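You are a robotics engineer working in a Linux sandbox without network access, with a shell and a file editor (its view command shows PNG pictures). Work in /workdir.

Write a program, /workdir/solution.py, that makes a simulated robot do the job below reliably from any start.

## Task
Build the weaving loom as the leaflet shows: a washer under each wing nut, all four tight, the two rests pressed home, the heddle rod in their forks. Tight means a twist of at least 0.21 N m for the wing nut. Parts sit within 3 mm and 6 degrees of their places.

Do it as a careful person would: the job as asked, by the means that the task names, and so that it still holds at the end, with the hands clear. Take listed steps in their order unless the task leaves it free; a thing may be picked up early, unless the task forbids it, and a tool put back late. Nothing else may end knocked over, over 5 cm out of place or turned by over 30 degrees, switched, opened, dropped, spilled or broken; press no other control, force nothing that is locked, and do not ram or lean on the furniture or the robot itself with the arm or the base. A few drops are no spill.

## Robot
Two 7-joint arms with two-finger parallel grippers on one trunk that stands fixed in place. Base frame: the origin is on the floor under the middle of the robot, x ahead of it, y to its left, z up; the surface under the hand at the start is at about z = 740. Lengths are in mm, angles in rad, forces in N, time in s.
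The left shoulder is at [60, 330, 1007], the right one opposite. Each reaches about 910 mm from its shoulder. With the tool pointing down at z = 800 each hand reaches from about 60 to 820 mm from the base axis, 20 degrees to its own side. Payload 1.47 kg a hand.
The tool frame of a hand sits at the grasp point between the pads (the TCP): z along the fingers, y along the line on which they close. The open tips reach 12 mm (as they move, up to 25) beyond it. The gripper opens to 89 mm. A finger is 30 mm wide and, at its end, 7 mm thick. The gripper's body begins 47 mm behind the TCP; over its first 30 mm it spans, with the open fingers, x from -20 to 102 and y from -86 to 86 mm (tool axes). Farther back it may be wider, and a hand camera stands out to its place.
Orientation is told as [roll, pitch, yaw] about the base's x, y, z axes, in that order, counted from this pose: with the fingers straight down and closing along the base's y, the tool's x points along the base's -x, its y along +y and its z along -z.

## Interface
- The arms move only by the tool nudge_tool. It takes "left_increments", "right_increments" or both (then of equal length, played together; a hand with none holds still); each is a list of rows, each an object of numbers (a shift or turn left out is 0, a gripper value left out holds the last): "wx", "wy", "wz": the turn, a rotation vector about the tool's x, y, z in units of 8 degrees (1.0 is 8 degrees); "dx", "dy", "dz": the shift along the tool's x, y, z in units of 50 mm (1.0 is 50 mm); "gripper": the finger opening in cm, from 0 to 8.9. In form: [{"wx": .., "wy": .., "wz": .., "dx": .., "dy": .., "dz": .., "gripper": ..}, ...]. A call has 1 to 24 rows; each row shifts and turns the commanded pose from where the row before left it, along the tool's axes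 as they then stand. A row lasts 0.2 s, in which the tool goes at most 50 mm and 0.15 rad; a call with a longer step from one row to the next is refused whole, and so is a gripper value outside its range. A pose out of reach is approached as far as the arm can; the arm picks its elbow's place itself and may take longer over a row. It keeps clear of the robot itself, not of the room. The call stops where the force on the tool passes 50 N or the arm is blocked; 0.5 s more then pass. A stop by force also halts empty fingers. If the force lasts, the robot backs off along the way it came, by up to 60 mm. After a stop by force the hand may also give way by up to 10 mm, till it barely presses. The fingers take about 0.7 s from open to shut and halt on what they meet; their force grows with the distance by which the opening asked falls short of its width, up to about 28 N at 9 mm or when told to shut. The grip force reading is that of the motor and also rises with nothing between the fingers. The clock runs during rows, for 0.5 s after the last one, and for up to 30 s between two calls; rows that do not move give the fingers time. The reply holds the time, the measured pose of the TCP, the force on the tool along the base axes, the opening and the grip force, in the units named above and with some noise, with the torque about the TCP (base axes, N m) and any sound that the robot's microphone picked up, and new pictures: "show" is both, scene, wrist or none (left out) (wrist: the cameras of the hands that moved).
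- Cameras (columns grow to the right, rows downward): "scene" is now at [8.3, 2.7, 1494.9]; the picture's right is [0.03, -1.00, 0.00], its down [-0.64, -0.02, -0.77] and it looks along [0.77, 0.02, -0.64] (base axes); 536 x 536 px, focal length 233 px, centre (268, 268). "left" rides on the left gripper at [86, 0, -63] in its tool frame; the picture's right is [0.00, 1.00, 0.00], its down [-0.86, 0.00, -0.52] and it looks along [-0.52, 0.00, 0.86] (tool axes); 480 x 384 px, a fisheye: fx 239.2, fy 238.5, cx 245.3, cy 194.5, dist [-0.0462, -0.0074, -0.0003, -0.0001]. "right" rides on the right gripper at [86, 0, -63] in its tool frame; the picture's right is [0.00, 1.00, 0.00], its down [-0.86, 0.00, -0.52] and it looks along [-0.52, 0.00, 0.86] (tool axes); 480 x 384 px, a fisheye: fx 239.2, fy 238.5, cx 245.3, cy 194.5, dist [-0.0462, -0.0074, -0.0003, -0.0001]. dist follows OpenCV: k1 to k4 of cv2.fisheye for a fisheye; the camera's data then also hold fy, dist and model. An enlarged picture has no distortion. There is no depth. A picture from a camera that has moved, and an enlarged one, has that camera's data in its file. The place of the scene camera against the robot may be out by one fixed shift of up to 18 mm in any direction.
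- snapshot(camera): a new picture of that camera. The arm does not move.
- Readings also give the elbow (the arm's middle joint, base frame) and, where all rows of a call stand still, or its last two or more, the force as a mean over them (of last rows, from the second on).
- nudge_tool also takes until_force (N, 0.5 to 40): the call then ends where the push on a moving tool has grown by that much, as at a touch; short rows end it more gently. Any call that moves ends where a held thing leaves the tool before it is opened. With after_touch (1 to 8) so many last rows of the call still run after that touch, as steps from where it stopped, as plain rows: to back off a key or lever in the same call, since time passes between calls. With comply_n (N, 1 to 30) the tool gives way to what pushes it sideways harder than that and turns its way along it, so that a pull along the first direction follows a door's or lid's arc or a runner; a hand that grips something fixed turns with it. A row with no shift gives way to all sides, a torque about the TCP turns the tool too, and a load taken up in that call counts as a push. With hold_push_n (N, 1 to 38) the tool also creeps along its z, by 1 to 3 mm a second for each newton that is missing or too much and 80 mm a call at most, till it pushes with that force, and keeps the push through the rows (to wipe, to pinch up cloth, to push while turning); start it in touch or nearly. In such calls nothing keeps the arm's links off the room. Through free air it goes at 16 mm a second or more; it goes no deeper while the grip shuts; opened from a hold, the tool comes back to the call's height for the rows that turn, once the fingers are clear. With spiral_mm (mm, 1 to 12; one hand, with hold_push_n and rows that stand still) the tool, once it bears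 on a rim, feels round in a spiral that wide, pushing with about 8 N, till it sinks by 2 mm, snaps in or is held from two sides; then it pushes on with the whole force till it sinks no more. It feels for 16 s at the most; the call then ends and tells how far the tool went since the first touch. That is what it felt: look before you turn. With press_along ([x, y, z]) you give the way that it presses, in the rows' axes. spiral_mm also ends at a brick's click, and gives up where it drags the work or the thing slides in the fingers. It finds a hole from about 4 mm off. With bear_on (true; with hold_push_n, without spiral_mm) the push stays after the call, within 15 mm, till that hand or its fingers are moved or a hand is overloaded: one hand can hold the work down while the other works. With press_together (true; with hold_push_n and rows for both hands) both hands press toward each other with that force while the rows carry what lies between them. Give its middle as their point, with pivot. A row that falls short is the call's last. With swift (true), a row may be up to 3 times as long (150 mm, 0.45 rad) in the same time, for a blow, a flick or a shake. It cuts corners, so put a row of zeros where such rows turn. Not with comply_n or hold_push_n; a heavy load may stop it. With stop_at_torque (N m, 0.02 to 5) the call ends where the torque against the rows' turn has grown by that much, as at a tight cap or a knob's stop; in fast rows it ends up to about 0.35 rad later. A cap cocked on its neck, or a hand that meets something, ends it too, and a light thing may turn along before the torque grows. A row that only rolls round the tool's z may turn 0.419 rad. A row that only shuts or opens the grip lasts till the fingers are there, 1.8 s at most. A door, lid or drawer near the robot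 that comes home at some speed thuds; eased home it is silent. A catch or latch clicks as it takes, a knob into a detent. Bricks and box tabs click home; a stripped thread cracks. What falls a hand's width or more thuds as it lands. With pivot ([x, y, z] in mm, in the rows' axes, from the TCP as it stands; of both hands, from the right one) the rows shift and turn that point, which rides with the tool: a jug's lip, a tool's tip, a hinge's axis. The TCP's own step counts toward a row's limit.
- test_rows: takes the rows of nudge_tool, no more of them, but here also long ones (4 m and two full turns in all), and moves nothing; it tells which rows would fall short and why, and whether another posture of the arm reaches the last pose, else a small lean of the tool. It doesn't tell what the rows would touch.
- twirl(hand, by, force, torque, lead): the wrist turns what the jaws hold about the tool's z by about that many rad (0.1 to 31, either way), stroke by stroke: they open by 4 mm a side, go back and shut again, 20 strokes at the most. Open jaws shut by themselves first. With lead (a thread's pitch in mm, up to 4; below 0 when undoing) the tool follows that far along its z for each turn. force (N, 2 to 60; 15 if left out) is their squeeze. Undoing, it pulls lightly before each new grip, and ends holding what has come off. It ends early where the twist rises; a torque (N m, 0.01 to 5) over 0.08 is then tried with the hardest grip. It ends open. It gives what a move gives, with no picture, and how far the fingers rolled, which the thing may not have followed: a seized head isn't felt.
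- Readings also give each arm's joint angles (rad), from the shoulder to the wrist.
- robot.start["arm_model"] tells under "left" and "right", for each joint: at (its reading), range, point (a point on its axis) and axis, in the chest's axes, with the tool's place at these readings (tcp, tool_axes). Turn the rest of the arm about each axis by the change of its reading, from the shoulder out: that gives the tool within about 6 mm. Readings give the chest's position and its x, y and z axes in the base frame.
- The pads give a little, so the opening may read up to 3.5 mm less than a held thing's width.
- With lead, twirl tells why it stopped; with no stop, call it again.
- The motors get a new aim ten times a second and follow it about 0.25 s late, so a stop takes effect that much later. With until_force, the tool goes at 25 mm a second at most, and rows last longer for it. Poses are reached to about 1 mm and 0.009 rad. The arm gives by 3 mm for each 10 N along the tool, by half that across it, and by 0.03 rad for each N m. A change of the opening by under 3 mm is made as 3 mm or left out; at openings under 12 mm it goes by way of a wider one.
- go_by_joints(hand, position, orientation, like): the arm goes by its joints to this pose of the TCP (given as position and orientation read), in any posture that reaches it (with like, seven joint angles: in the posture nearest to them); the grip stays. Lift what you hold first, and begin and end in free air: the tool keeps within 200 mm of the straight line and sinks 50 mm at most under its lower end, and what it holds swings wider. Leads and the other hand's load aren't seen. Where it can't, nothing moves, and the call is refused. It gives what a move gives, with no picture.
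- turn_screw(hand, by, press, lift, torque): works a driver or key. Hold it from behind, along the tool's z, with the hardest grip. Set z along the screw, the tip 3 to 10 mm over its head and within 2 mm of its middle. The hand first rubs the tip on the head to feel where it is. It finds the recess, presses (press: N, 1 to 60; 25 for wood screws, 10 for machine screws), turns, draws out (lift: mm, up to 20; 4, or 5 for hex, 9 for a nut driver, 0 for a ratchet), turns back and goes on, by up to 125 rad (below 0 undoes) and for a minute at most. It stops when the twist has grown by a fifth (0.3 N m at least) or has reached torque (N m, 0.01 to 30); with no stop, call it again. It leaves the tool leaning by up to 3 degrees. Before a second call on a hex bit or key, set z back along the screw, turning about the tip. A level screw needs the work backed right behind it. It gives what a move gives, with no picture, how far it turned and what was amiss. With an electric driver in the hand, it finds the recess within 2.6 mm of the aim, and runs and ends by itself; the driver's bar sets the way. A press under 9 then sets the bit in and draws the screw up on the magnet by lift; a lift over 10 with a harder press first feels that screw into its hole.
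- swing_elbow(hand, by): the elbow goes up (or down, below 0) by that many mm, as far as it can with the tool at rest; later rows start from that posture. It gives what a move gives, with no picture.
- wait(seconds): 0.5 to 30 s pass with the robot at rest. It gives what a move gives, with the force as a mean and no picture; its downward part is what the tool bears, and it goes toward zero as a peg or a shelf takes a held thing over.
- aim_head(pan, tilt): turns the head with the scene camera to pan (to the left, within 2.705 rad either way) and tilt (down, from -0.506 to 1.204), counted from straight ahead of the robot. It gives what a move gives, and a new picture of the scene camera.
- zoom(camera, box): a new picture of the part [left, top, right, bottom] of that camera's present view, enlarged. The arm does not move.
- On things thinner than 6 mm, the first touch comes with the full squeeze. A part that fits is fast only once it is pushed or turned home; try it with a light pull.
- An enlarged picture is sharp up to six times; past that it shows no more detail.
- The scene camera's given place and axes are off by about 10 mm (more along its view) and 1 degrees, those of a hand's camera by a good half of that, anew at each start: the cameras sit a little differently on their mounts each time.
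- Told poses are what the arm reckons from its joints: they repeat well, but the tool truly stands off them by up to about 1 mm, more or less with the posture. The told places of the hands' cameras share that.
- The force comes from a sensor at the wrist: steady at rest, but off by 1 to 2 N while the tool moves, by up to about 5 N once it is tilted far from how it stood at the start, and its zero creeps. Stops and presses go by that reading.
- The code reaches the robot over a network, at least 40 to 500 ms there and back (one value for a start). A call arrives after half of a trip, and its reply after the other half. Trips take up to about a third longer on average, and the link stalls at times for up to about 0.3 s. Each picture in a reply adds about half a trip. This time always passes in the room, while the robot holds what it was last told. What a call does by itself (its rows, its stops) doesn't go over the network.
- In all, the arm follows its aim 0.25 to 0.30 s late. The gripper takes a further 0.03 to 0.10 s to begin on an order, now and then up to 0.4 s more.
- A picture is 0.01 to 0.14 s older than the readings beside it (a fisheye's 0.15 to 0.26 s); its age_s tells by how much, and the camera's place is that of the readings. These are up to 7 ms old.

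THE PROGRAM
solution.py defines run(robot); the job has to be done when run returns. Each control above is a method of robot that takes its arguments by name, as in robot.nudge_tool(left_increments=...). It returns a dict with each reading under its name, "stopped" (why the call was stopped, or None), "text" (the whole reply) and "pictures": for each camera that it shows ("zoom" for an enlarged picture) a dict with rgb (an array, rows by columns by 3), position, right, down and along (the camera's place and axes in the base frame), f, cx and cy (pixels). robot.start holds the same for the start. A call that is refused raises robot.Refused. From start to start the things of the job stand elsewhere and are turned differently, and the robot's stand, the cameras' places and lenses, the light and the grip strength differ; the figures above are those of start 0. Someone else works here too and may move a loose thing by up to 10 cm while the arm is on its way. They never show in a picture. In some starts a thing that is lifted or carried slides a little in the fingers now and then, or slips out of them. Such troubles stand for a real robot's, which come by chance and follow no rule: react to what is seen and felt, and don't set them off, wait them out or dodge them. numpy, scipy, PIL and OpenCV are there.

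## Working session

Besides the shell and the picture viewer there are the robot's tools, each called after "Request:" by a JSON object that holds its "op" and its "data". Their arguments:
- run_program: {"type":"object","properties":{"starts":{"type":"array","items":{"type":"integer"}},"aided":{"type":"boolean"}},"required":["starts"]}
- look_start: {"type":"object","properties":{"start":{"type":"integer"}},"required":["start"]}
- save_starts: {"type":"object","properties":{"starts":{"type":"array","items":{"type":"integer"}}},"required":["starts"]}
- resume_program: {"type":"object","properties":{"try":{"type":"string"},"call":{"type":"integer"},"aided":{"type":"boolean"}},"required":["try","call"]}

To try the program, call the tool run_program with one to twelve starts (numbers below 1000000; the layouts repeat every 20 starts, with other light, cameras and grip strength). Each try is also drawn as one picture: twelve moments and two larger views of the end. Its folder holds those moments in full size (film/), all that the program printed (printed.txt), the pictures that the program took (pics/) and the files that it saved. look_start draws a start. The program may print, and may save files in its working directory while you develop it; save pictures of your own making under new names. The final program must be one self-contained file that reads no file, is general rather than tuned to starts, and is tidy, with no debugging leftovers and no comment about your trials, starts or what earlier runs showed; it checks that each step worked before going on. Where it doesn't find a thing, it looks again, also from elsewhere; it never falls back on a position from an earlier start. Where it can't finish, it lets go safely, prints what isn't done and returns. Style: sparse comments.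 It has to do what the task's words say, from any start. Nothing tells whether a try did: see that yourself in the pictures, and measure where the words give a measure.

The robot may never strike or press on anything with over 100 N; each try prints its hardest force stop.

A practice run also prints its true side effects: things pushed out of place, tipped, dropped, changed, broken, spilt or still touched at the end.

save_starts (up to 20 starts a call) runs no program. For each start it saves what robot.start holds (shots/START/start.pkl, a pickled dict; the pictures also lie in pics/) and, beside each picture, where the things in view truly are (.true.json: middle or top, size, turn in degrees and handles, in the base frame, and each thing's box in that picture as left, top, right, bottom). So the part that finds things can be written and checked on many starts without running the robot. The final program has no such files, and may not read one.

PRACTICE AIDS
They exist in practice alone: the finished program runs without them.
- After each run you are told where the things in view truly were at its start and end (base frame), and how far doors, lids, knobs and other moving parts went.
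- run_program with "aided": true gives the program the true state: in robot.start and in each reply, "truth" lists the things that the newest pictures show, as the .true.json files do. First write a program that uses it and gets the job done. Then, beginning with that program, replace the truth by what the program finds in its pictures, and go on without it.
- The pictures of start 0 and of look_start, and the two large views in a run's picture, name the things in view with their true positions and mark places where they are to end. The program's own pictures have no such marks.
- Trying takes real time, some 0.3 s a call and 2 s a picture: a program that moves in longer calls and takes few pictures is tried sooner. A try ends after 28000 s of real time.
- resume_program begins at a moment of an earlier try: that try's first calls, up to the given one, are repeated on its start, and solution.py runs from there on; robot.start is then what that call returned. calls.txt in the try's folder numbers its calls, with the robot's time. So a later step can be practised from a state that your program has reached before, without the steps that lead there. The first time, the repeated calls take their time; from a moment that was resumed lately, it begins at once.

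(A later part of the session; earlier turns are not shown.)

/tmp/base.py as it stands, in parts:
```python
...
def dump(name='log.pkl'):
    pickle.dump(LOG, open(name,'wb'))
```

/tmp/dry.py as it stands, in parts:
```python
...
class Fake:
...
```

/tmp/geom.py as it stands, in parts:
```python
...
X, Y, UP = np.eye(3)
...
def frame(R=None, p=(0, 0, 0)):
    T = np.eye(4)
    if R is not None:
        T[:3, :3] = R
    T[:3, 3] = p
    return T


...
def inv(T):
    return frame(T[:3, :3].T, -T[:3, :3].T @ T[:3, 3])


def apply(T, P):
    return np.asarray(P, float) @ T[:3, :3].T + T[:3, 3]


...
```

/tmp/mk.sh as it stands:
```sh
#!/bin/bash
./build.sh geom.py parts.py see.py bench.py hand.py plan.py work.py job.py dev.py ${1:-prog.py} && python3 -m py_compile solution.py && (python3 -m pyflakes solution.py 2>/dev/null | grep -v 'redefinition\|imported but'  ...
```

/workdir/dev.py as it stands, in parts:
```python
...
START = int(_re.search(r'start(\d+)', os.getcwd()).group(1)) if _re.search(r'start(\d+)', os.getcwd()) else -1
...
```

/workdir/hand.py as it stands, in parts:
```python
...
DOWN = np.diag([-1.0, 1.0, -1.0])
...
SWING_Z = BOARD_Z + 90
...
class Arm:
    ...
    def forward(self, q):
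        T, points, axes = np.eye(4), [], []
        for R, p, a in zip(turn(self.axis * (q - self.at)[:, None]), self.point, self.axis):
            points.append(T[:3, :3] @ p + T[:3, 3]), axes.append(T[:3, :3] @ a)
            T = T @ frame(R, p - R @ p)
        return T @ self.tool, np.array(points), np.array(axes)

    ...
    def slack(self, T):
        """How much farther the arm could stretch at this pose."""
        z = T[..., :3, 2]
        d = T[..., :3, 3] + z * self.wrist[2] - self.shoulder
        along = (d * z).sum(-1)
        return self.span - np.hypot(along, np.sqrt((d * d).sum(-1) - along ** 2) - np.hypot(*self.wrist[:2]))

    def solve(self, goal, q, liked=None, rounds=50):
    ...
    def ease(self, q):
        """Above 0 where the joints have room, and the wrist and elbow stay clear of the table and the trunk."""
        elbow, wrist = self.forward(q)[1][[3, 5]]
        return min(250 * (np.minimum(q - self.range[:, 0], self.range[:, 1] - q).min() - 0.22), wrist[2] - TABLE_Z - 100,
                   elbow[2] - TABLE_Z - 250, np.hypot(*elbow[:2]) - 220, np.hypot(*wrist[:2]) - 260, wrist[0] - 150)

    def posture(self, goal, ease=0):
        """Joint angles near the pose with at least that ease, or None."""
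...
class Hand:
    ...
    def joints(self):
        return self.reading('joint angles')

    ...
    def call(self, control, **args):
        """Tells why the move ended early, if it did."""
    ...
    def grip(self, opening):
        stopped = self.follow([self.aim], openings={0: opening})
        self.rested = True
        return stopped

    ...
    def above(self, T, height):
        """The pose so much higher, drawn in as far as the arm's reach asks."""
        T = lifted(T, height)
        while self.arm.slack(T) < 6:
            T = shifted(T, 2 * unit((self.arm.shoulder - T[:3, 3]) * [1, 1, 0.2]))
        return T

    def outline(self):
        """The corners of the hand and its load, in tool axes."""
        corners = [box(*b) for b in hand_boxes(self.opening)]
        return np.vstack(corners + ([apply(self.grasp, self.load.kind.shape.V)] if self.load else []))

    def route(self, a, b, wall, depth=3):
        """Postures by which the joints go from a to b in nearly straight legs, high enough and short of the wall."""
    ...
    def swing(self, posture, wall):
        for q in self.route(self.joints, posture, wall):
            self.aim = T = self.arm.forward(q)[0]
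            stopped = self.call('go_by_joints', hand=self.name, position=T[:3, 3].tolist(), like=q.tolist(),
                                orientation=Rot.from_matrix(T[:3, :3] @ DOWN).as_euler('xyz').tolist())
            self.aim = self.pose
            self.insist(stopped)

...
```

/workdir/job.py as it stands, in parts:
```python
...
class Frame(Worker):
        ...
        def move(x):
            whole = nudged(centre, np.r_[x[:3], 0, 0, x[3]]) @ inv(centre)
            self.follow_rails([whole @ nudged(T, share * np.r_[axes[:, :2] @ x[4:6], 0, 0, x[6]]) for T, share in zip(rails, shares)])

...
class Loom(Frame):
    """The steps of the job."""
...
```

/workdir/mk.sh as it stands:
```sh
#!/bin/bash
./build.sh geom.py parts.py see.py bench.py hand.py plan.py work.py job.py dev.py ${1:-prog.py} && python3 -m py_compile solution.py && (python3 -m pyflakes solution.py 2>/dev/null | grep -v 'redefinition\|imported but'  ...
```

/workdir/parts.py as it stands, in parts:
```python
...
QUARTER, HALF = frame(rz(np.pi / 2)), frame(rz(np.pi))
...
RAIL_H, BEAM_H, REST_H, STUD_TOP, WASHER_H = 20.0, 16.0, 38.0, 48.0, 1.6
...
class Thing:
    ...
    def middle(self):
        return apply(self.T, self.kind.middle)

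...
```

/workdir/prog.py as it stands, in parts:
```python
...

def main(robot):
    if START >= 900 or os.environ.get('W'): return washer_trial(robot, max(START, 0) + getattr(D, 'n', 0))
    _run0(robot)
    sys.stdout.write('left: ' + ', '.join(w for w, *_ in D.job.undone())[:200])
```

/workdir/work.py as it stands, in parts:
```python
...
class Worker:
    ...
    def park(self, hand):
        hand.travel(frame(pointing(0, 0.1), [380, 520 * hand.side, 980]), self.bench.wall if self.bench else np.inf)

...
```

```bash
cd /workdir && sed -n '966,977p' runs/029_start266/calls.txt | tr '\n' ';'; echo; for s in 263 269 274 277; do grep -B6 'found no way' runs/029_start$s/dev.log | grep -E 'clasp|PRINT' | cut -c1-150 | head -4; done; echo; echo OK cases; grep -h -A8 'STEP put_rest' runs/029_start26[478]/dev.log runs/029_start271/dev.log runs/028_start2{40,42,53,56}/dev.log | grep clasp | cut -c1-150; grep -h 'clasp.*77[23]\.\]' runs/029_start269/dev.log runs/029_start274/dev.log runs/029_start263/dev.log| cut -c1-150; diff bak_r1/hand.py hand.py
```

```text
966 1708.8 s nudge_tool;967 1709.1 s zoom;968 1711.6 s nudge_tool;969 1714.0 s go_by_joints;970 1716.5 s go_by_joints;971 1718.2 s nudge_tool;972 1721.3 s go_by_joints;973 1723.4 s go_by_joints;974 1726.3 s go_by_joints;975 1727.9 s nudge_tool;976 1729.0 s nudge_tool;977 1732.0 s nudge_tool;
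1921.0 #1006 clasp <[ 687. -171.  757.] left c3.4 w40+8 p52/r-0->p-39 [727. 232. 773.]>
1939.3 #1019 PRINT it found no way there; nothing moved [40.1, 88.7]
1675.1 #864 clasp <[ 755. -355.  757.] right c1.9 w40+14 p-17/r-0->p72 [709.  44. 772.]>
1703.8 #881 PRINT it found no way there; nothing moved [88.8, 40.0]
1807.5 #945 clasp <[ 755. -354.  757.] right c1.9 w40+14 p-17/r-0->p72 [709.  44. 772.]>
1832.6 #960 PRINT it found no way there; nothing moved [88.8, 40.0]
1613.7 #971 clasp <[ 528. -457.  757.] right c1.8 w40+14 p-26/r-0->p64 [670.  -6. 772.]>
1632.7 #986 PRINT it found no way there; nothing moved [88.8, 39.9]
1706.7 #1046 clasp <[ 527. -457.  757.] right c1.8 w40+14 p-26/r-0->p64 [669.  -6. 772.]>
1721.1 #1057 PRINT it found no way there; nothing moved [88.8, 39.9]
1837.9 #1149 clasp <[ 644. -387.  753.] right c1.9 w40+14 p-17/r-6->p59 [673.  89. 772.]>
1860.4 #1164 PRINT it found no way there; nothing moved [88.7, 40.0]

OK cases
1583.2 #1004 clasp <[ 574. -136.  757.] left c2.9 w40+14 p43/r-0->p-47 [673. 192. 772.]>
1644.2 #1045 clasp <[ 636. -285.  753.] right c2.8 w40+14 p43/r-3->p-30 [489. 202. 772.]>
1763.6 #992 clasp <[ 608. -238.  772.] right c1.2 w40+14 p-17/r0->p-44 [672. 196. 773.]>
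1839.8 #1038 clasp <[ 608. -271.  757.] right c3.1 w40+14 p52/r-0->p-39 [489. 205. 773.]>
1398.1 #821 clasp <[ 657. -354.  775.] right c0.5 w40+14 p9/r0->p9 [675.  42. 771.]>
1477.0 #864 clasp <[ 698. -387.  757.] right c3.2 w40+6 p0/r-0->p0 [391.  18. 748.]>
1798.5 #1126 clasp <[ 559. -301.  775.] left c1.8 w40+14 p26/r0->p26 [716. 210. 772.]>
1854.0 #1160 clasp <[456. -30. 748.] left c2.5 w40+14 p-34/r0->p55 [533. 217. 772.]>
1861.9 #1119 clasp <[ 792. -140.  757.] right c4.3 w40+6 p-26/r0->p64 [718. 210. 773.]>
1939.9 #1165 clasp <[ 767. -305.  757.] right c0.9 w40+14 p9/r0->p7 [414.  32. 748.]>
1468.6 #866 clasp <[405.  19. 748.] left c2.4 w40+14 p-26/r-0->p64 [670. 204. 773.]>
1541.6 #908 clasp <[ 570. -252.  757.] right c3.3 w50+14 p0/r-0->p-0 [392. -30. 748.]>
1578.6 #941 clasp <[ 589. -231.  757.] right c3.4 w50+14 p0/r0->p-0 [404. -16. 748.]>
1700.7 #1010 clasp <[ 630. -253.  757.] right c3.4 w40+6 p0/r-9->p-1 [414. -38. 748.]>
1805.8 #1087 clasp <[387. -18. 748.] left c2.9 w40+14 p34/r-0->p-56 [483. 201. 773.]>
1651.5 #967 clasp <[342.  29. 748.] left c2.4 w40+14 p-26/r-0->p64 [669.  56. 773.]>
1714.6 #1003 clasp <[ 514. -325.  757.] right c3.6 w50+14 p0/r0->p0 [390.  21. 748.]>
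  86.4 #54 clasp <[529.  43. 773.] left c0.2 w32+14 p0/r0->p-0 [529.  50. 749.]>
 140.8 #89 clasp <[811. 151. 773.] left c5.6 w32+14 p17/r16->p17 [713.  49. 749.]>
 766.0 #444  clasp <[527.  49. 773.] right c0.2 w32+14 p0/r-0->p-0 [527.  49. 749.]>
1675.1 #864 clasp <[ 755. -355.  757.] right c1.9 w40+14 p-17/r-0->p72 [709.  44. 772.]>
1807.5 #945 clasp <[ 755. -354.  757.] right c1.9 w40+14 p-17/r-0->p72 [709.  44. 772.]>
1931.7 #1024 clasp <[ 755. -354.  757.] right c1.9 w40+14 p-17/r-0->p72 [709.  44. 772.]>
2055.8 #1101 clasp <[ 755. -353.  757.] right c1.9 w40+14 p-17/r-0->p72 [709.  44. 772.]>
2184.6 #1180 clasp <[ 755. -352.  757.] right c1.9 w40+14 p-17/r-0->p72 [709.  44. 772.]>
2216.2 #1196 clasp <[ 755. -352.  757.] right c2.5 w40+14 p-26/r0->p64 [709.  44. 772.]>
2346.9 #1277 clasp <[ 755. -352.  757.] right c2.5 w40+14 p-26/r0->p64 [709.  44. 772.]>
2475.2 #1358 clasp <[ 755. -352.  757.] right c2.5 w40+14 p-26/r-0->p64 [709.  44. 772.]>
2608.2 #1435 clasp <[ 755. -352.  757.] right c2.5 w40+14 p-26/r-0->p64 [709.  44. 772.]>
2740.5 #1516 clasp <[ 754. -351.  757.] right c2.5 w40+14 p-26/r0->p64 [709.  44. 772.]>
2871.6 #1597 clasp <[ 754. -352.  757.] right c2.4 w40+14 p-17/r-0->p72 [709.  44. 772.]>
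2995.2 #1674 clasp <[ 753. -352.  757.] right c2.5 w40+14 p-26/r-0->p64 [709.  44. 772.]>
3125.7 #1755 clasp <[ 753. -352.  757.] right c2.5 w40+14 p-34/r0->p55 [709.  44. 772.]>
3254.9 #1818 clasp <[415.  20. 748.] right c2.4 w40+14 p-17/r-0->p72 [525.  53. 773.]>
  78.2 #54 clasp <[480.  32. 773.] left c0.2 w32+14 p-0/r-0->p-0 [491.   1. 749.]>
 112.0 #83 clasp <[676.  63. 773.] left c0.2 w32+14 p0/r-0->p-0 [675.   2. 749.]>
 756.9 #509  clasp <[489.   1. 773.] left c0.2 w32+14 p0/r-0->p-0 [488.   0. 749.]>
 809.9 #545  clasp <[489.  10. 773.] left c0.2 w32+14 p0/r0->p0 [488.   9. 749.]>
1613.7 #971 clasp <[ 528. -457.  757.] right c1.8 w40+14 p-26/r-0->p64 [670.  -6. 772.]>
1706.7 #1046 clasp <[ 527. -457.  757.] right c1.8 w40+14 p-26/r-0->p64 [669.  -6. 772.]>
1800.6 #1117 clasp <[ 528. -455.  757.] right c1.8 w40+14 p-26/r-0->p64 [670.  -6. 772.]>
1900.8 #1175 clasp <[403.  22. 748.] left c2.7 w40+14 p34/r0->p-56 [486.   1. 772.]>
  84.7 #54 clasp <[570. 214. 773.] left c0.4 w32+14 p-0/r-0->p-0 [544. 240. 749.]>
 798.0 #472  clasp <[545. 244. 773.] left c0.3 w32+14 p0/r-0->p-0 [545. 244. 749.]>
1921.0 #1006 clasp <[ 687. -171.  757.] left c3.4 w40+8 p52/r-0->p-39 [727. 232. 773.]>
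2043.9 #1085 clasp <[ 685. -172.  758.] left c3.4 w40+14 p60/r-0->p-31 [727. 231. 773.]>
2170.2 #1147 clasp <[457.  17. 748.] left c2.5 w40+14 p-34/r0->p55 [543. 240. 773.]>
183,186c183,186
<     def rolled(self, angle, step=0.41):
<         """The poses of a turn about the tool's own axis."""
<         n = int(np.ceil(abs(angle) / step + 1e-6))
<         return [self.aim @ frame(rz(angle * s)) for s in np.arange(1, n + 1) / n]
---
>     def rolled(self, angle, step=0.41, about=(0, 0, 0)):
>         """The poses of a turn about the tool's own axis, or one beside it."""
>         n, centre = int(np.ceil(abs(angle) / step + 1e-6)), frame(p=about)
>         return [self.aim @ centre @ frame(rz(angle * s)) @ inv(centre) for s in np.arange(1, n + 1) / n]
```

```bash
cd /workdir && cat > t_way.py <<'EOF'
import sys
exec(open('dry.py').read().split("if __name__=='__main__':")[0])
np.set_printoptions(precision=2, suppress=True, linewidth=200)
def load(run):
    f=open(run+'/log.pkl','rb'); out=[]
    while True:
        try: d=pickle.load(f)
        except Exception: return out
        if d['tag']=='view': out.append(d)
K={k.name:k for k in (rail,beam,rod,washer,nut,rest,holders)}
o=lambda *a: sys.stdout.write(' '.join(map(str,a))+'\n')
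cases=[]
for s,vid in [(266,244),(269,181),(274,232),(277,None),(263,None),(271,None)]:
    log=open(f'runs/029_start{s}/dev.log').read().split('\n')
    if vid is None:
        k=next(i for i,l in enumerate(log) if ('found no way' in l if s!=271 else 'p-26/r0->p64 [718' in l and 'clasp' in l))
        line=[l for l in (log[:k] if s!=271 else log[k:k+6]) if 'regard v' in l][-1 if s!=271 else 0]
        vid=int(line.split('regard v')[1].split()[0])
    vs=load(f'runs/029_start{s}'); d=[v for v in vs if v['id']==vid][0]; nxt=[v for v in vs if v['id']==vid+1][0]
    rb=Fake(s%20); j=Loom(rb); h=[h for h in j.hands if h.name==d['hand']][0]
    things=[Thing(K[k],T,bool(bu)) for k,T,bu in d['world']]
    held=min([t for t in things if t.kind is rest],key=lambda t:np.linalg.norm(t.middle-d['tool'][:3,3]))
    h.load,h.grasp=held,inv(d['tool'])@held.T
    far=max([t for t in things if t.kind is rail],key=lambda t:t.middle[0])
    place=far.T@frame(p=RAIL_H*UP)
    wall=things[0].T[0,3]+183
    opts=[(P@inv(h.grasp)) for P in (place,place@HALF)]
    goal=[h.above(T,55) for T in opts if h.arm.slack(T)>7 and h.arm.posture(T) is not None]
    a=h.arm.solve(d['tool'],h.arm.posture(d['tool']))
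    for g in goal:
        like=h.arm.posture(g)
        if like is None: like=h.arm.posture(g,-40); o('relaxed')
        start,end=(h.above(T,max(SWING_Z-apply(T,h.outline())[:,2].min(),0)) for T in (d['tool'],g))
        a=h.arm.solve(start,a); like=h.arm.solve(end,like)
        r=h.route(a,like,wall)
        o(s,h.name,'z',g[:3,2],'ease',h.arm.ease(like).round())
        for q in [a]+r:
            T,P,_=h.arm.forward(q); o('   ',q,T[:3,3].round(),'elb',P[3].round(),'wr',P[5].round())
        cases.append((s,h.name,[q.tolist() for q in [a]+r]))
o(h.arm.range.T)
pickle.dump(cases,open('tmp/cases.pkl','wb'))
EOF
python3 t_way.py 2>&1 | tail -50
```

```text
266 right z [ 0.89 -0.03 -0.45] ease 54.0
    [ 0.29  0.66 -0.02  1.39 -0.19  1.51 -0.42] [ 587. -231.  867.] elb [ 272. -268. 1206.] wr [ 600. -177. 1119.]
    [ 0.42  0.75  0.04  1.24  0.21  0.96 -0.58] [677.  13. 893.] elb [ 276. -230. 1186.] wr [ 584.  -77. 1117.]
    [ 0.56  0.88  0.11  1.16  0.62  0.32 -0.77] [726. 164. 952.] elb [ 276. -188. 1153.] wr [ 548.   19. 1070.]
    [ 0.8   1.18  0.31  0.95  1.47 -0.98 -1.22] [658.  95. 877.] elb [ 251. -111. 1071.] wr [428. 173. 965.]
269 right z [ 0.95 -0.04 -0.31] ease 52.0
    [-0.01  0.81 -0.24  1.22  0.53  1.11  1.59] [ 742. -383.  863.] elb [ 307. -346. 1173.] wr [ 642. -420. 1098.]
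    [ 0.18  0.7  -0.09  1.49  0.82  0.5   0.84] [ 791. -214.  883.] elb [ 287. -293. 1196.] wr [ 609. -263. 1061.]
    [ 0.37  0.77  0.03  1.48  1.04 -0.01  0.19] [799. -95. 898.] elb [ 285. -241. 1180.] wr [ 574. -117. 1024.]
    [ 0.85  1.07 -0.    1.25  1.34 -0.86 -0.84] [693.  44. 894.] elb [ 246. -117. 1101.] wr [446. 111. 924.]
274 right z [ 0.9  -0.03 -0.43] ease 117.0
    [-0.16  0.38 -0.34  1.88  0.54  1.21  0.73] [ 530. -475.  863.] elb [ 210. -372. 1261.] wr [ 482. -535. 1110.]
    [-0.02  0.34 -0.18  1.84 -0.09  1.2   1.09] [ 535. -450.  879.] elb [ 206. -343. 1266.] wr [ 524. -414. 1135.]
    [ 0.11  0.37 -0.03  1.86 -0.7   1.06  1.45] [ 607. -398.  892.] elb [ 214. -314. 1261.] wr [ 532. -287. 1113.]
    [ 0.39  0.53  0.26  1.89 -2.02  0.73  2.33] [654.  -6. 882.] elb [ 232. -244. 1234.] wr [ 451.  -56. 1036.]
277 right z [ 0.86 -0.06 -0.51] ease 60.0
    [ 0.    0.69 -0.01  1.31 -0.23  1.38 -1.07] [ 650. -381.  875.] elb [ 288. -329. 1199.] wr [ 632. -329. 1127.]
    [ 0.14  0.62  0.21  1.5   0.28  0.65 -1.22] [724. -77. 916.] elb [ 268. -289. 1217.] wr [ 581. -174. 1108.]
    [ 0.3   0.73  0.4   1.44  0.76 -0.02 -1.38] [748.  76. 984.] elb [ 276. -243. 1192.] wr [ 532.  -31. 1078.]
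    [ 0.76  1.23  0.45  0.81  1.52 -1.05 -1.4 ] [653.  89. 878.] elb [ 256. -113. 1061.] wr [440. 179. 994.]
263 left z [ 0.62 -0.03 -0.78] ease 157.0
    [ 0.68  1.28  0.7   0.62  1.67 -0.78 -2.03] [ 661. -161.  867.] elb [ 266.  119. 1052.] wr [ 475. -162. 1046.]
    [ 0.23  0.87  0.51  1.28  0.34 -0.32 -2.12] [ 802.  -63. 1069.] elb [ 300.  246. 1162.] wr [ 561.   31. 1069.]
    [-0.21  0.45  0.32  1.95 -0.99  0.15 -2.2 ] [707. 233. 890.] elb [ 232.  351. 1249.] wr [ 521.  303. 1055.]
Traceback (most recent call last):
  File "/workdir/t_way.py", line 16, in <module>
    k=next(i for i,l in enumerate(log) if ('found no way' in l if s!=271 else 'p-26/r0->p64 [718' in l and 'clasp' in l))
StopIteration
```

```bash
cd /workdir && sed -i 's/,(271,None)\]/]/' t_way.py && python3 t_way.py 2>&1 | tail -2 && python3 - <<'EOF'
import pickle, numpy as np
cases=pickle.load(open('/workdir/tmp/cases.pkl','rb'))
txt='CASES = '+repr({s:(h,np.round(q,3).tolist()) for s,h,q in cases})+'''
def main(robot):
    j = Loom(robot); name, qs = CASES[START]; h = next(x for x in j.hands if x.name == name); o = next(x for x in j.hands if x is not h)
    w = lambda *a: sys.stdout.write(' '.join(map(str, a)) + chr(10))
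    j.park(o)
    def go(q):
        T = h.aim = h.arm.forward(np.array(q))[0]
        try:
            h.call('go_by_joints', hand=h.name, position=T[:3, 3].tolist(), like=list(q), orientation=Rot.from_matrix(T[:3, :3] @ DOWN).as_euler('xyz').tolist()); h.aim = h.pose
            w('ok', h.joints.round(2), np.abs(h.joints - q).max().round(2)); return True
        except Refusal as e:
            w('REFUSED', np.round(q, 2), e); return False
    def test(T):
        d = inv(h.pose) @ T
        row = dict(zip(('dx', 'dy', 'dz', 'wx', 'wy', 'wz'), map(float, np.r_[d[:3, 3] / 50, Rot.from_matrix(d[:3, :3]).as_rotvec() / np.radians(8)])))
        w('TEST', robot.test_rows(**{name + '_increments': [row]})['text'][:420])
    h.swing(np.array(qs[0]), 900); h.grip(40)
    for q in qs[1:]:
        if not go(q):
            a = h.joints; T = h.arm.forward(np.array(q))[0]; test(T)
            for s in (0.25, 0.5, 0.75, 0.9, 1.0):
                if not go(a + s * (np.array(q) - a)): test(T); break
            w('MOVE', h.move(T), h.joints.round(2), (h.pose - T)[:3, 3].round())
'''
open('/workdir/prog_y.py','w').write(txt)
EOF
./mk.sh prog_y.py
```

```text
[[-3.05 -2.02 -3.05 -0.05 -3.05 -1.66 -3.05]
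 [ 3.05  2.06  3.05  3.16  3.05  3.11  3.05]]
```

Request:
{"op": "run_program", "data": {"starts": [266,269,274,277,263], "aided": true}}

```text
start 266: the program ran to its end; ended at 17 s after 7 calls; force stops 0; side effects: none; picture: runs/030_start266/film.png
truly, at the start (base frame, mm): loom rail middle [639.0, 265.0, 773.0], turned 0.0 degrees; warp beam middle [651.0, 317.0, 761.0], turned 180.0 degrees; warp beam middle [583.0, 472.0, 761.0], turned -167.0 degrees; steel washer middle [519.0, -175.0, 758.0], turned -90.0 degrees; steel washer middle [579.0, -175.0, 758.0], turned -90.0 degrees; steel washer middle [639.0, -175.0, 758.0], turned -90.0 degrees; heddle rod middle [629.0, -117.0, 760.0], turned -90.0 degrees; heddle rest middle [576.0, -240.0, 757.0], turned 133.0 degrees; heddle rest middle [588.0, -317.0, 757.0], turned 12.0 degrees; wing nut middle [671.0, -357.0, 755.0], turned 60.0 degrees; wing nut middle [742.0, -216.0, 754.0], turned -79.0 degrees; wing nut middle [714.0, -266.0, 754.0], turned 171.0 degrees; wing nut middle [487.0, -262.0, 754.0], turned 166.0 degrees; loom rail middle [542.0, 125.0, 773.0], turned 28.0 degrees; work board middle [639.0, 70.0, 751.0], turned -90.0 degrees
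truly, at the end (base frame, mm): loom rail middle [639.0, 265.0, 773.0], turned 0.0 degrees; warp beam middle [651.0, 317.0, 761.0], turned 180.0 degrees; warp beam middle [583.0, 472.0, 761.0], turned -167.0 degrees; steel washer middle [519.0, -175.0, 758.0], turned -90.0 degrees; steel washer middle [579.0, -175.0, 758.0], turned -90.0 degrees; steel washer middle [639.0, -175.0, 758.0], turned -90.0 degrees; steel washer middle [699.0, -175.0, 758.0], turned -90.0 degrees; heddle rod middle [629.0, -117.0, 760.0], turned -90.0 degrees; heddle rest middle [576.0, -240.0, 757.0], turned 133.0 degrees; heddle rest middle [588.0, -317.0, 757.0], turned 12.0 degrees; wing nut middle [671.0, -357.0, 755.0], turned 60.0 degrees; wing nut middle [742.0, -216.0, 754.0], turned -79.0 degrees; wing nut middle [714.0, -266.0, 754.0], turned 171.0 degrees; wing nut middle [487.0, -262.0, 754.0], turned 166.0 degrees; loom rail middle [542.0, 125.0, 773.0], turned 28.0 degrees; work board middle [639.0, 70.0, 751.0], turned -90.0 degrees
ok [ 0.41  0.75  0.06  1.25  0.2   0.96 -0.58] 0.02
ok [ 0.54  0.88  0.13  1.17  0.58  0.3  -0.75] 0.04
ok [ 0.8   1.17  0.31  0.98  1.46 -0.97 -1.2 ] 0.03

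start 269: the program ran to its end; ended at 19 s after 8 calls; force stops 0; side effects: none; picture: runs/030_start269/film.png
truly, at the start (base frame, mm): loom rail middle [812.0, 152.0, 773.0], turned -104.0 degrees; warp beam middle [659.0, 335.0, 761.0], turned 0.0 degrees; warp beam middle [637.0, 491.0, 761.0], turned 86.0 degrees; heddle rod middle [679.0, -117.0, 760.0], turned -90.0 degrees; heddle rest middle [593.0, -356.0, 757.0], turned 98.0 degrees; heddle rest middle [756.0, -355.0, 757.0], turned -24.0 degrees; wing nut middle [693.0, -347.0, 754.0], turned 163.0 degrees; wing nut middle [646.0, -293.0, 754.0], turned 0.0 degrees; wing nut middle [648.0, -216.0, 754.0], turned -59.0 degrees; loom rail middle [530.0, 43.0, 773.0], turned -179.0 degrees; work board middle [689.0, 70.0, 751.0], turned -90.0 degrees
truly, at the end (base frame, mm): loom rail middle [812.0, 152.0, 773.0], turned -104.0 degrees; warp beam middle [659.0, 335.0, 761.0], turned 0.0 degrees; warp beam middle [637.0, 491.0, 761.0], turned 86.0 degrees; steel washer middle [569.0, -175.0, 758.0], turned -90.0 degrees; steel washer middle [629.0, -175.0, 758.0], turned -90.0 degrees; steel washer middle [689.0, -175.0, 758.0], turned -90.0 degrees; steel washer middle [749.0, -175.0, 758.0], turned -90.0 degrees; heddle rod middle [679.0, -117.0, 760.0], turned -90.0 degrees; heddle rest middle [593.0, -356.0, 757.0], turned 98.0 degrees; heddle rest middle [756.0, -355.0, 757.0], turned -24.0 degrees; wing nut middle [789.0, -232.0, 755.0], turned 36.0 degrees; wing nut middle [693.0, -347.0, 754.0], turned 163.0 degrees; wing nut middle [646.0, -293.0, 754.0], turned 0.0 degrees; wing nut middle [648.0, -216.0, 754.0], turned -59.0 degrees; loom rail middle [530.0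, 43.0, 773.0], turned -179.0 degrees; work board middle [689.0, 70.0, 751.0], turned -90.0 degrees
ok [ 0.18  0.7  -0.08  1.49  0.81  0.5   0.85] 0.01
ok [ 0.38  0.77  0.02  1.48  1.06 -0.    0.18] 0.02
ok [ 0.86  1.07 -0.    1.25  1.35 -0.86 -0.85] 0.01

start 274: the program ran to its end; ended at 14 s after 7 calls; force stops 0; side effects: none; picture: runs/030_start274/film.png
truly, at the start (base frame, mm): loom rail middle [677.0, 62.0, 773.0], turned -80.0 degrees; warp beam middle [609.0, 235.0, 761.0], turned 0.0 degrees; warp beam middle [657.0, 372.0, 761.0], turned -32.0 degrees; steel washer middle [519.0, -275.0, 758.0], turned -90.0 degrees; steel washer middle [579.0, -275.0, 758.0], turned -90.0 degrees; heddle rod middle [629.0, -217.0, 760.0], turned -90.0 degrees; heddle rest middle [529.0, -458.0, 757.0], turned 5.0 degrees; heddle rest middle [590.0, -413.0, 757.0], turned 156.0 degrees; wing nut middle [744.0, -389.0, 755.0], turned -37.0 degrees; wing nut middle [574.0, -325.0, 754.0], turned -162.0 degrees; wing nut middle [678.0, -325.0, 754.0], turned -124.0 degrees; wing nut middle [692.0, -434.0, 754.0], turned 49.0 degrees; loom rail middle [481.0, 32.0, 773.0], turned -26.0 degrees; work board middle [639.0, -30.0, 751.0], turned -90.0 degrees
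truly, at the end (base frame, mm): loom rail middle [677.0, 62.0, 773.0], turned -80.0 degrees; warp beam middle [609.0, 235.0, 761.0], turned 0.0 degrees; warp beam middle [657.0, 372.0, 761.0], turned -32.0 degrees; steel washer middle [519.0, -275.0, 758.0], turned -90.0 degrees; steel washer middle [579.0, -275.0, 758.0], turned -90.0 degrees; steel washer middle [639.0, -275.0, 758.0], turned -90.0 degrees; steel washer middle [699.0, -275.0, 758.0], turned -90.0 degrees; heddle rod middle [629.0, -217.0, 760.0], turned -90.0 degrees; heddle rest middle [529.0, -458.0, 757.0], turned 5.0 degrees; heddle rest middle [590.0, -413.0, 757.0], turned 156.0 degrees; wing nut middle [744.0, -389.0, 755.0], turned -37.0 degrees; wing nut middle [574.0, -325.0, 754.0], turned -162.0 degrees; wing nut middle [678.0, -325.0, 754.0], turned -124.0 degrees; wing nut middle [692.0, -434.0, 754.0], turned 49.0 degrees; loom rail middle [481.0, 32.0, 773.0], turned -26.0 degrees; work board middle [639.0, -30.0, 751.0], turned -90.0 degrees
ok [-0.02  0.34 -0.19  1.84 -0.08  1.2   1.08] 0.0
ok [ 0.12  0.37 -0.03  1.86 -0.7   1.06  1.45] 0.01
ok [ 0.39  0.53  0.26  1.89 -2.03  0.73  2.33] 0.0

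start 277: the program ran to its end; ended at 16 s after 7 calls; force stops 0; side effects: none; picture: runs/030_start277/film.png
truly, at the start (base frame, mm): loom rail middle [668.0, 154.0, 773.0], turned -70.0 degrees; warp beam middle [609.0, 335.0, 761.0], turned 0.0 degrees; warp beam middle [558.0, 465.0, 761.0], turned -17.0 degrees; steel washer middle [519.0, -175.0, 758.0], turned -90.0 degrees; steel washer middle [579.0, -175.0, 758.0], turned -90.0 degrees; steel washer middle [639.0, -175.0, 758.0], turned -90.0 degrees; heddle rod middle [629.0, -117.0, 760.0], turned -90.0 degrees; heddle rest middle [551.0, -358.0, 757.0], turned -37.0 degrees; heddle rest middle [644.0, -385.0, 753.0], turned 153.0 degrees; wing nut middle [689.0, -233.0, 755.0], turned -22.0 degrees; wing nut middle [551.0, -249.0, 754.0], turned 152.0 degrees; wing nut middle [742.0, -247.0, 754.0], turned 7.0 degrees; wing nut middle [732.0, -293.0, 754.0], turned -141.0 degrees; loom rail middle [452.0, 92.0, 772.0], turned 159.0 degrees; work board middle [639.0, 70.0, 751.0], turned -90.0 degrees
truly, at the end (base frame, mm): loom rail middle [668.0, 154.0, 773.0], turned -70.0 degrees; warp beam middle [609.0, 335.0, 761.0], turned 0.0 degrees; warp beam middle [558.0, 465.0, 761.0], turned -17.0 degrees; steel washer middle [519.0, -175.0, 758.0], turned -90.0 degrees; steel washer middle [579.0, -175.0, 758.0], turned -90.0 degrees; steel washer middle [639.0, -175.0, 758.0], turned -90.0 degrees; steel washer middle [699.0, -175.0, 758.0], turned -90.0 degrees; heddle rod middle [629.0, -117.0, 760.0], turned -90.0 degrees; heddle rest middle [551.0, -358.0, 757.0], turned -37.0 degrees; heddle rest middle [644.0, -385.0, 753.0], turned 153.0 degrees; wing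 nut middle [689.0, -233.0, 755.0], turned -22.0 degrees; wing nut middle [551.0, -249.0, 754.0], turned 152.0 degrees; wing nut middle [742.0, -247.0, 754.0], turned 7.0 degrees; wing nut middle [732.0, -293.0, 754.0], turned -141.0 degrees; loom rail middle [452.0, 92.0, 772.0], turned 159.0 degrees; work board middle [639.0, 70.0, 751.0], turned -90.0 degrees
ok [ 0.13  0.62  0.22  1.5   0.26  0.65 -1.21] 0.02
ok [ 0.3   0.73  0.39  1.44  0.78 -0.02 -1.39] 0.02
ok [ 0.75  1.23  0.47  0.83  1.5  -1.05 -1.39] 0.02

start 263: the program ran to its end; ended at 17 s after 7 calls; force stops 0; side effects: none; picture: runs/030_start263/film.png
truly, at the start (base frame, mm): loom rail middle [766.0, 282.0, 773.0], turned -126.0 degrees; warp beam middle [659.0, 435.0, 761.0], turned 0.0 degrees; warp beam middle [702.0, 522.0, 761.0], turned -170.0 degrees; steel washer middle [569.0, -75.0, 758.0], turned -90.0 degrees; steel washer middle [629.0, -75.0, 758.0], turned -90.0 degrees; heddle rod middle [679.0, -17.0, 760.0], turned -90.0 degrees; heddle rest middle [745.0, -212.0, 757.0], turned -7.0 degrees; heddle rest middle [686.0, -170.0, 757.0], turned -111.0 degrees; wing nut middle [618.0, -292.0, 746.0], turned 16.0 degrees; wing nut middle [727.0, -259.0, 754.0], turned -118.0 degrees; wing nut middle [550.0, -141.0, 754.0], turned 115.0 degrees; wing nut middle [780.0, -121.0, 754.0], turned -138.0 degrees; loom rail middle [570.0, 215.0, 773.0], turned 61.0 degrees
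truly, at the end (base frame, mm): loom rail middle [766.0, 282.0, 773.0], turned -126.0 degrees; warp beam middle [659.0, 435.0, 761.0], turned 0.0 degrees; warp beam middle [702.0, 522.0, 761.0], turned -170.0 degrees; steel washer middle [569.0, -75.0, 758.0], turned -90.0 degrees; heddle rod middle [679.0, -17.0, 760.0], turned -90.0 degrees; heddle rest middle [745.0, -212.0, 757.0], turned -7.0 degrees; heddle rest middle [686.0, -170.0, 757.0], turned -111.0 degrees; wing nut middle [618.0, -292.0, 746.0], turned 16.0 degrees; wing nut middle [727.0, -259.0, 754.0], turned -118.0 degrees; wing nut middle [550.0, -141.0, 754.0], turned 115.0 degrees; loom rail middle [570.0, 215.0, 773.0], turned 61.0 degrees; work board middle [689.0, 170.0, 751.0], turned -90.0 degrees; pompom kit box middle [344.0, -609.0, 758.0], turned 3.0 degrees; leaflet middle [972.0, 170.0, 873.0], turned -90.0 degrees; yarn skein middle [349.0, -699.0, 759.0], turned 4.0 degrees; label feeder middle [585.0, -664.0, 777.0], turned -90.0 degrees
ok [ 0.23  0.87  0.53  1.27  0.4  -0.32 -2.2 ] 0.08
ok [-0.22  0.45  0.32  1.95 -1.01  0.15 -2.19] 0.02
```

```bash
cd /workdir && cat runs/030_start266/calls.txt | tr '\n' ';'; echo; awk '$1>395 && $1<1000' runs/029_start261/dev.log | grep -vE 'lower|grip |first_carry|study| v[0-9]+ met' | sed -E 's/ +/ /g' | cut -c1-260 | tail -62
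```

```text
1 3.4 s go_by_joints;2 4.8 s nudge_tool;3 8.0 s go_by_joints;4 9.4 s nudge_tool;5 11.8 s go_by_joints;6 13.6 s go_by_joints;7 16.7 s go_by_joints;
 511.9 #324 gauge v111 washer 2 met 0.83 [0.1 0.6 0.8]
 511.9 #324 STEP put_washer 1 r2190
 520.8 #328 inspect v112 l <washer [638.6 -74.9 757.8] yaw 0.2 tilt 0.0> d [-1.7 -1.9 1.8 -0. 0.1 -0. ] met 0.85
 520.8 #328 clasp <[639. -75. 759.] left c1.5 w18+6 p0/r0->p0 [677. 85. 791.]>
 530.2 #333 regard v113 l w 18.0 [ 6.2 0. 23.2] yaw -0.2 tilt 179.8 d [-0. -0. -0.5 -0.1 -0.4 0.2] met 0.96
 541.9 #340 refit v114 [ 0.9 -0.2 0. ] 0.3 met 0.85
 541.9 #341 regard v116 l w 18.0 [ 6.2 0. 23.4] yaw -0.0 tilt 179.9 d [-0.1 -0. -0.2 0.2 0.1 -0.3] met 0.95
 552.2 #347 ! nudge_tool stopped in row 3 (left hand): the force on the tool changed by as much as was asked; the commanded pose now lies on the row's line, as far along as the tool got | q 
 561.1 #352 gauge v117 washer 1 met 0.76 [-0.1 0.4 0.4]
 561.1 #352 STEP put_washer 3 r2351
 572.5 #358 inspect v118 r <washer [699.9 -72.8 757.5] yaw 0.2 tilt 0.0> d [-0.6 0.1 1.5 -0. 0.1 0. ] met 0.85
 572.5 #358 clasp <[700. -73. 758.] right c0.3 w18+14 p0/r0->p0 [494. 84. 791.]>
 581.3 #363 regard v119 r w 18.0 [-0.2 -0.1 23.1] yaw -0.5 tilt 179.7 d [ 0.2 0.1 0.1 0.1 -0.4 0.5] met 0.99
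 591.5 #370 refit v120 [0.8 1.5 0. ] 0.6 met 0.81
 591.5 #371 regard v122 r w 18.0 [-0.3 -0.1 23.2] yaw -0.3 tilt 179.8 d [-0.1 -0. -0.1 0. 0.3 -0.2] met 0.70
 602.5 #377 ! nudge_tool stopped in row 3 (right hand): the force on the tool changed by as much as was asked; the commanded pose now lies on the row's line, as far along as the tool got | q 
 611.5 #382 gauge v123 washer 3 met 0.41 [-0.4 1.3 0.3]
 611.5 #382 STEP check r2534
 636.0 #396 refit v124 [ 0.2 -1.5 0. ] -0.7 met 0.88
 636.0 #396 gauge v124 washer 3 met 1.00 [ 0.5 -0.1 0.2]
 636.0 #396 gauge v124 washer 1 met 1.00 [-0.1 -0.8 0.2]
 636.0 #396 gauge v124 washer 0 met 1.00 [-0.7 0.1 0.2]
 636.0 #396 gauge v124 washer 2 met 1.00 [0.5 0.2 0.1]
 636.0 #396 audit [] built 8 [[-0.4, 2.7], [0.3, 2.7]]
 636.0 #396 STEP start_nut 0 r2587
 689.1 #421 inspect v136 r <wing nut [ 494.4 -165.7 756.1] yaw 15.0 tilt 98.3> d [-0.7 0. -0.3 1.3 0.7 0.5] met 0.75
 689.1 #421 clasp <[ 492. -157. 755.] right c2.4 w32+9 p0/r5->p61 [329. 18. 744.]>
 695.3 #423 ! nudge_tool stopped in row 10 (right hand): the force on the tool changed by as much as was asked; the commanded pose now lies on the row's line, as far along as the tool got | q 
 700.3 #427 regard v137 r w 32.1 [-19.7 -0.4 21.1] yaw 90.2 tilt 81.3 d [ -0.4 0.7 -1.1 -0. 1.8 -11.7] met 0.81
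 700.3 #427 put <[ 493. -158. 800.] right c2.4 w32+9 p0/r5->p61 [329. 18. 744.]>
 709.1 #433 regard v138 r w 32.1 [-19.7 -0.4 21. ] yaw 90.1 tilt 81.3 d [ 0. -0.1 0. 0. -0.2 -0.4] met 0.82
 719.0 #438 inspect v139 r <wing nut [330.7 17.6 739.5] yaw 52.6 tilt 0.0> d [ 0. 0. 0. 0. 0. -0.] met 0.24
 719.0 #438 STEP start_nut 0 r2842
 748.2 #454 inspect v142 l <wing nut [329.5 16.4 740. ] yaw 42.6 tilt 0.0> d [-1.2 0. 0. 0. -0. -0.5] met 0.59
 748.2 #454 clasp <[329. 16. 749.] left c0.4 w2+14 p0/r0->p0 [676. 321. 798.]>
 762.6 #463 regard v143 l w 2.7 [ 0.5 -0.1 34.2] yaw -179.8 tilt 179.9 d [-0.2 -0.1 -0.2 0.1 -0.3 0.1] met 0.87
 775.1 #470 refit v144 [-0.4 -0.5 0. ] -0.2 met 0.80
 775.1 #471 regard v146 l w 2.7 [ 0.4 -0.1 34.2] yaw 179.9 tilt 179.8 d [ 0.1 0. -0. -0. -0.1 0.5] met 0.87
 775.1 #471 gauge v145 washer 0 met 0.91 [-0.8 0.3 0.6]
 900.7 #511 ! nudge_tool stopped in row 24 (left hand): the torque grew by the amount asked; the commanded pose is now the measured one | q 
 900.7 #511 hold_push_n=4 stop_at_torque=0.11 [676. 320.3 822. ] aim [0. 0. 0.] w 2.7 F [-0.2 -0.5 -0.5] M -0.09 J7 -1.089
 905.9 #514 STEP check r4051
 922.0 #525 refit v147 [-1.7 3.1 0. ] -1.5 met 0.94
 922.0 #525 gauge v147 washer 3 met 1.00 [-0.3 0.1 0.2]
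 922.0 #525 gauge v147 washer 1 met 1.00 [ 0.3 -0.3 0.2]
 922.0 #525 gauge v147 washer 2 met 1.00 [ 0.5 -0. 0.1]
 922.0 #525 gauge v147 wing nut 0 met 0.45 [ 0. -0. -0.6]
 922.0 #525 audit [] built 9 [[-0.2, -2.6], [1.4, -2.6]]
 922.0 #525 STEP square r4090
 922.0 #525 slide_rail
 934.8 #532 inspect v151 r <rail [491.1 205.6 750. ] yaw 89.5 tilt 0.0> d [ 1.3 -0.3 0.3 0. -0.1 0.4] met 0.90
 934.8 #532 clasp <[491. 206. 774.] right c0.2 w32+14 p-0/r-0->p-0 [491. 204. 750.]>
 944.8 #539 regard v153 r w 32.1 [-0.1 -0.1 28.5] yaw 0.3 tilt 179.7 d [ 0.4 0.1 -0.2 0.1 -0.6 -0.2] met 1.00
 957.1 #546 STEP check r4301
 980.0 #560 refit v155 [ 1.9 -1.4 0. ] 1.2 met 0.88
 980.0 #560 gauge v155 washer 3 met 0.00 None
 980.0 #560 gauge v155 washer 1 met 1.00 [-0.5 -0.4 0.2]
 980.0 #560 gauge v155 washer 2 met 1.00 [-0.6 -0.1 0.3]
 980.0 #560 gauge v155 wing nut 0 met 0.46 [ 0. -0.1 -0.4]
 980.0 #560 audit ['<washer [490.5 89.7 785.4] yaw 0.0 tilt 0.0>'] built 8 [[-0.9, 4.1], [-1.2, 4.1]]
 980.0 #560 PRINT a washer is not in its place [88.8, 45.9]
 983.4 #561 survey
```

```bash
cd /workdir && awk '$1>440 && $1<735' runs/029_start278/dev.log | grep -vE 'first_carry|study| v[0-9]+ met|^ *[0-9.]+ #[0-9]+ +<' | sed -E 's/ +/ /g' | cut -c1-300 | tail -42; echo; grep -B8 -A4 '50 N\|force' runs/029_start263/dev.log | grep -B8 -A4 -i 'passed\|50 N\|too' | sed -E 's/ +/ /g' | cut -c1-300 | head -30
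```

```text
 458.5 #333 inspect v104 r <wing nut [ 628.5 -302.8 756.1] yaw -149.6 tilt 98.4> d [ 0.3 -0.2 0.8 0. -0.2 -2.7] met 0.68
 458.5 #333 clasp <[ 633. -310. 755.] right c1.4 w32+9 p-17/r-11->p56 [453. 116. 743.]>
 467.2 #338 ! nudge_tool stopped in row 10 (right hand): the force on the tool changed by as much as was asked; the commanded pose now lies on the row's line, as far along as the tool got | q 
 467.2 #338 lower 0.54 miss [0.13 0.02] F [-0.2 0.3 0.5] w 40.3
 468.5 #339 ! nudge_tool stopped in row 1 (right hand): the force on the tool passed its limit at 50 N (the readings are from after the stop); the commanded pose is now the measured one | q 
 468.5 #339 grip 22.8 31.9
 470.6 #341 regard v105 r w 31.9 [-13.7 -0.2 25.4] yaw 91.7 tilt 98.5 d [-0.2 -0.1 -1.3 -0.5 2.5 0.2] met 0.78
 470.6 #341 put <[ 632. -309. 799.] right c1.4 w32+9 p-17/r-11->p56 [453. 116. 743.]>
 480.2 #347 regard v106 r w 31.9 [-13.7 -0.2 25.4] yaw 91.2 tilt 98.7 d [-0. -0. 0. 0.4 -1. -0.7] met 0.82
 485.1 #349 lower -0.39 miss [-0.27 -0.88] F [-0.4 0.5 0. ] w 31.9
 488.4 #352 inspect v107 r <wing nut [451.9 115.3 740. ] yaw -28.7 tilt 0.0> d [-0.7 0. 0.4 -0. -0. 2.9] met 0.36
 488.4 #352 STEP start_nut 0 r2225
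 501.6 #359 inspect v108 l <wing nut [452.3 115.4 740. ] yaw -28.3 tilt 0.0> d [ 0.3 0.3 0. 0. -0. 0.8] met 0.75
 501.6 #359 clasp <[452. 115. 749.] left c0.2 w2+14 p0/r0->p-0 [729. 355. 798.]>
 510.6 #365 lower -0.16 miss [0.3 0.58] F [-0.4 -0.3 0.2] w 16.5
 511.9 #366 grip 0 2.9
 514.0 #368 regard v109 l w 2.9 [-0.9 -0.1 34.3] yaw 0.1 tilt 179.2 d [-0.1 0.1 -0.1 0. 1. -0.1] met 0.74
 523.3 #375 refit v110 [0.7 0.3 0. ] -0.0 met 0.84
 523.3 #376 regard v112 l w 2.9 [-1.4 0. 34.9] yaw 0.3 tilt 178.8 d [-0.5 -0.1 -0.6 -1.2 -0.3 -0.4] met 0.77
 523.3 #376 gauge v111 washer 0 met 0.93 [-0.3 -0.4 0.3]
 532.0 #381 lower -0.61 miss [-0.68 0.07] F [-0.3 -0.1 -0.5] w 2.9
 569.4 #394 ! nudge_tool None | heard: thud q 
 650.0 #418 ! nudge_tool stopped in row 3 (left hand): the torque grew by the amount asked; the commanded pose is now the measured one | q 
 650.0 #418 hold_push_n=4 stop_at_torque=0.11 [729.8 355.7 823.1] aim [0. 0. 0.] w 2.9 F [-0.4 0. 0.6] M -0.11 J7 1.478
 654.6 #421 STEP check r3268
 669.1 #432 refit v113 [-0. -0. 0.] 0.0 met 0.32
 669.1 #432 PRINT the frame is not where it was [88.7, 40.3]
 671.9 #433 survey
 686.1 #457 locate v117 [-37.9 1.2 -15. -54. ]
 686.1 #457 refit v117 [-0.1 8.9 0. ] -4.3 met 0.64
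 711.5 #469 refit v135 [-0.8 -0.4 0. ] 0.0 met 0.51
 711.5 #469 gauge v135 washer 3 met 0.15 None
 711.5 #469 gauge v135 washer 2 met 0.02 None
 711.5 #469 gauge v135 washer 1 met 0.00 None
 711.5 #469 gauge v135 wing nut 0 met 0.75 [-0. -0. -0.4]
 711.5 #469 audit ['<washer [456. 129.1 785.8] yaw 0.0 tilt 0.0>', '<washer [533.3 352.1 785.8] yaw 0.0 tilt 0.0>', '<washer [650.7 131.7 785.8] yaw 0.0 tilt 0.0>'] built 6 [[-1.3, -68.7], [1.9, -68.7]]
 711.5 #469 stock board [690.21 118.77 749. -0. 0. -0.32] [ 0.36 -4.74 0.08 0.84 -0.87 0.05] [-4.53 0.02 8.18 0.72 0.25 1.38]
 711.5 #469 STEP square r3421
 711.5 #469 slide_rail
 728.7 #473 inspect v139 l <rail [494.7 240.6 749.8] yaw 70.9 tilt 0.0> d [0. 0. 0. 0. 0. 0.] met 0.05
 728.7 #473 PRINT a rail is not where it was [46.4, 88.7]
 730.5 #474 survey

 58.2 #48 first_carry .. .. .. -> (<[571. 216. 773.] left c0.8 w32+14 p-0/r0->p0 [544. 240. 749.]> True) 0.1s
 84.7 #54 inspect v28 l <rail [570. 214.2 749.2] yaw 61.0 tilt 0.1> d [-2.1 0.4 -0.2 -0.4 0.4 0.1] met 0.89
 84.7 #54 clasp <[570. 214. 773.] left c0.4 w32+14 p-0/r-0->p-0 [544. 240. 749.]>
 92.7 #58 lower -0.22 miss [-0.05 0.26] F [ 0.2 0.2 -0.2] w 45.9
 94.2 #59 grip 23 32.0
 96.4 #62 regard v30 l w 32.0 [-0.8 -0.1 28.5] yaw -179.8 tilt 179.7 d [ 0.5 -0.1 -0.4 -0.3 -0.2 0.1] met 0.90
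 96.4 #62 put <[571. 214. 818.] left c0.4 w32+14 p-0/r-0->p-0 [544. 240. 749.]> 0.35
 105.5 #67 regard v32 l w 32.0 [-1.3 0. 28.4] yaw -179.8 tilt 179.8 d [ 0.4 0.1 0.1 0.3 0.1 -0.1] met 0.87
 116.3 #73 ! nudge_tool stopped in row 7 (left hand): the force on the tool changed by as much as was asked; the commanded pose now lies on the row's line, as far along as the tool got | q 
 116.3 #73 lower -0.14 miss [0.5 0.13] F [-0.3 -0.1 -0.1] w 32.0
 119.8 #77 inspect v34 l <rail [544.7 240.2 749.3] yaw -89.8 tilt 0.1> d [-0.3 0.7 0.4 0.2 0.1 0. ] met 0.92
 119.8 #77 STEP lay_rail r393
 119.8 #77 first_carry .. .. .. -> (<[766. 282. 773.] left c0.9 w32+14 p0/r1->p-0 [729. 241. 749.]> True) 0.1s
--
 178.4 #118 first_carry .. .. .. -> (<[660. 435. 762.] left c0.6 w30+14 p0/r-3->p-0 [637. 358. 769.]> True) 0.3s
 183.3 #122 inspect v48 l <beam [659.9 434.6 748.8] yaw -0.0 tilt 0.1> d [ 0.1 -0.7 -0.9 -4.6 -0.1 -0. ] met 1.00
 183.3 #122 clasp <[660. 435. 761.] left c0.1 w30+14 p0/r-0->p-0 [637. 358. 769.]>
 194.2 #128 lower -0.05 miss [-0.42 -0.26] F [ 0. -0.3 0.1] w 43.5
 195.5 #129 grip 21 29.9
 197.8 #132 regard v50 l w 29.9 [-1. 0. 27.8] yaw 0.2 tilt 179.7 d [-1.4 -0. -0.3 -0.2 0.1 -0.2] met 0.99
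 204.7 #137 regard v52 l w 29.9 [-1. -0.1 27.8] yaw 0.2 tilt 179.7 d [ 0. 0.1 -0. 0.4 0.2 -0. ] met 0.99
 204.7 #139 refit v54 [ 0. -0.1 0. ] -0.0 met 0.86
 217.5 #146 ! nudge_tool stopped in row 5 (left hand): the force on the tool changed by as much as was asked; the commanded pose now lies on the row's line, as far along as the tool got | q 
 217.5 #146 lower 3.34 miss [-0.75 0.1 ] F [ 0. -0.3 -0.5] w 29.9
 222.4 #148 lower -0.46 miss [0.05 0.8 ] F [ 0.2 -0.3 -1. ] w 29.9
 224.9 #149 lower 0.04 miss [ 0.05 -0.5 ] F [ 0.2 -0.3 0.2] w 29.9
 228.6 #153 gauge v56 beam 0 met 0.99 [ 1.5 -1. -0.2]
--
 228.6 #153 first_carry .. .. .. -> (<[703. 521. 761.] left c0.6 w30+14 p0/r-0->p-0 [639. 122. 769.]> True) 0.1s
 233.1 #157 inspect v58 l <beam [703. 521.8 748.7] yaw 9.6 tilt 0.1> d [ 0.3 0.5 -0.4 -0.2 -0.1 -0. ] met 1.00
```

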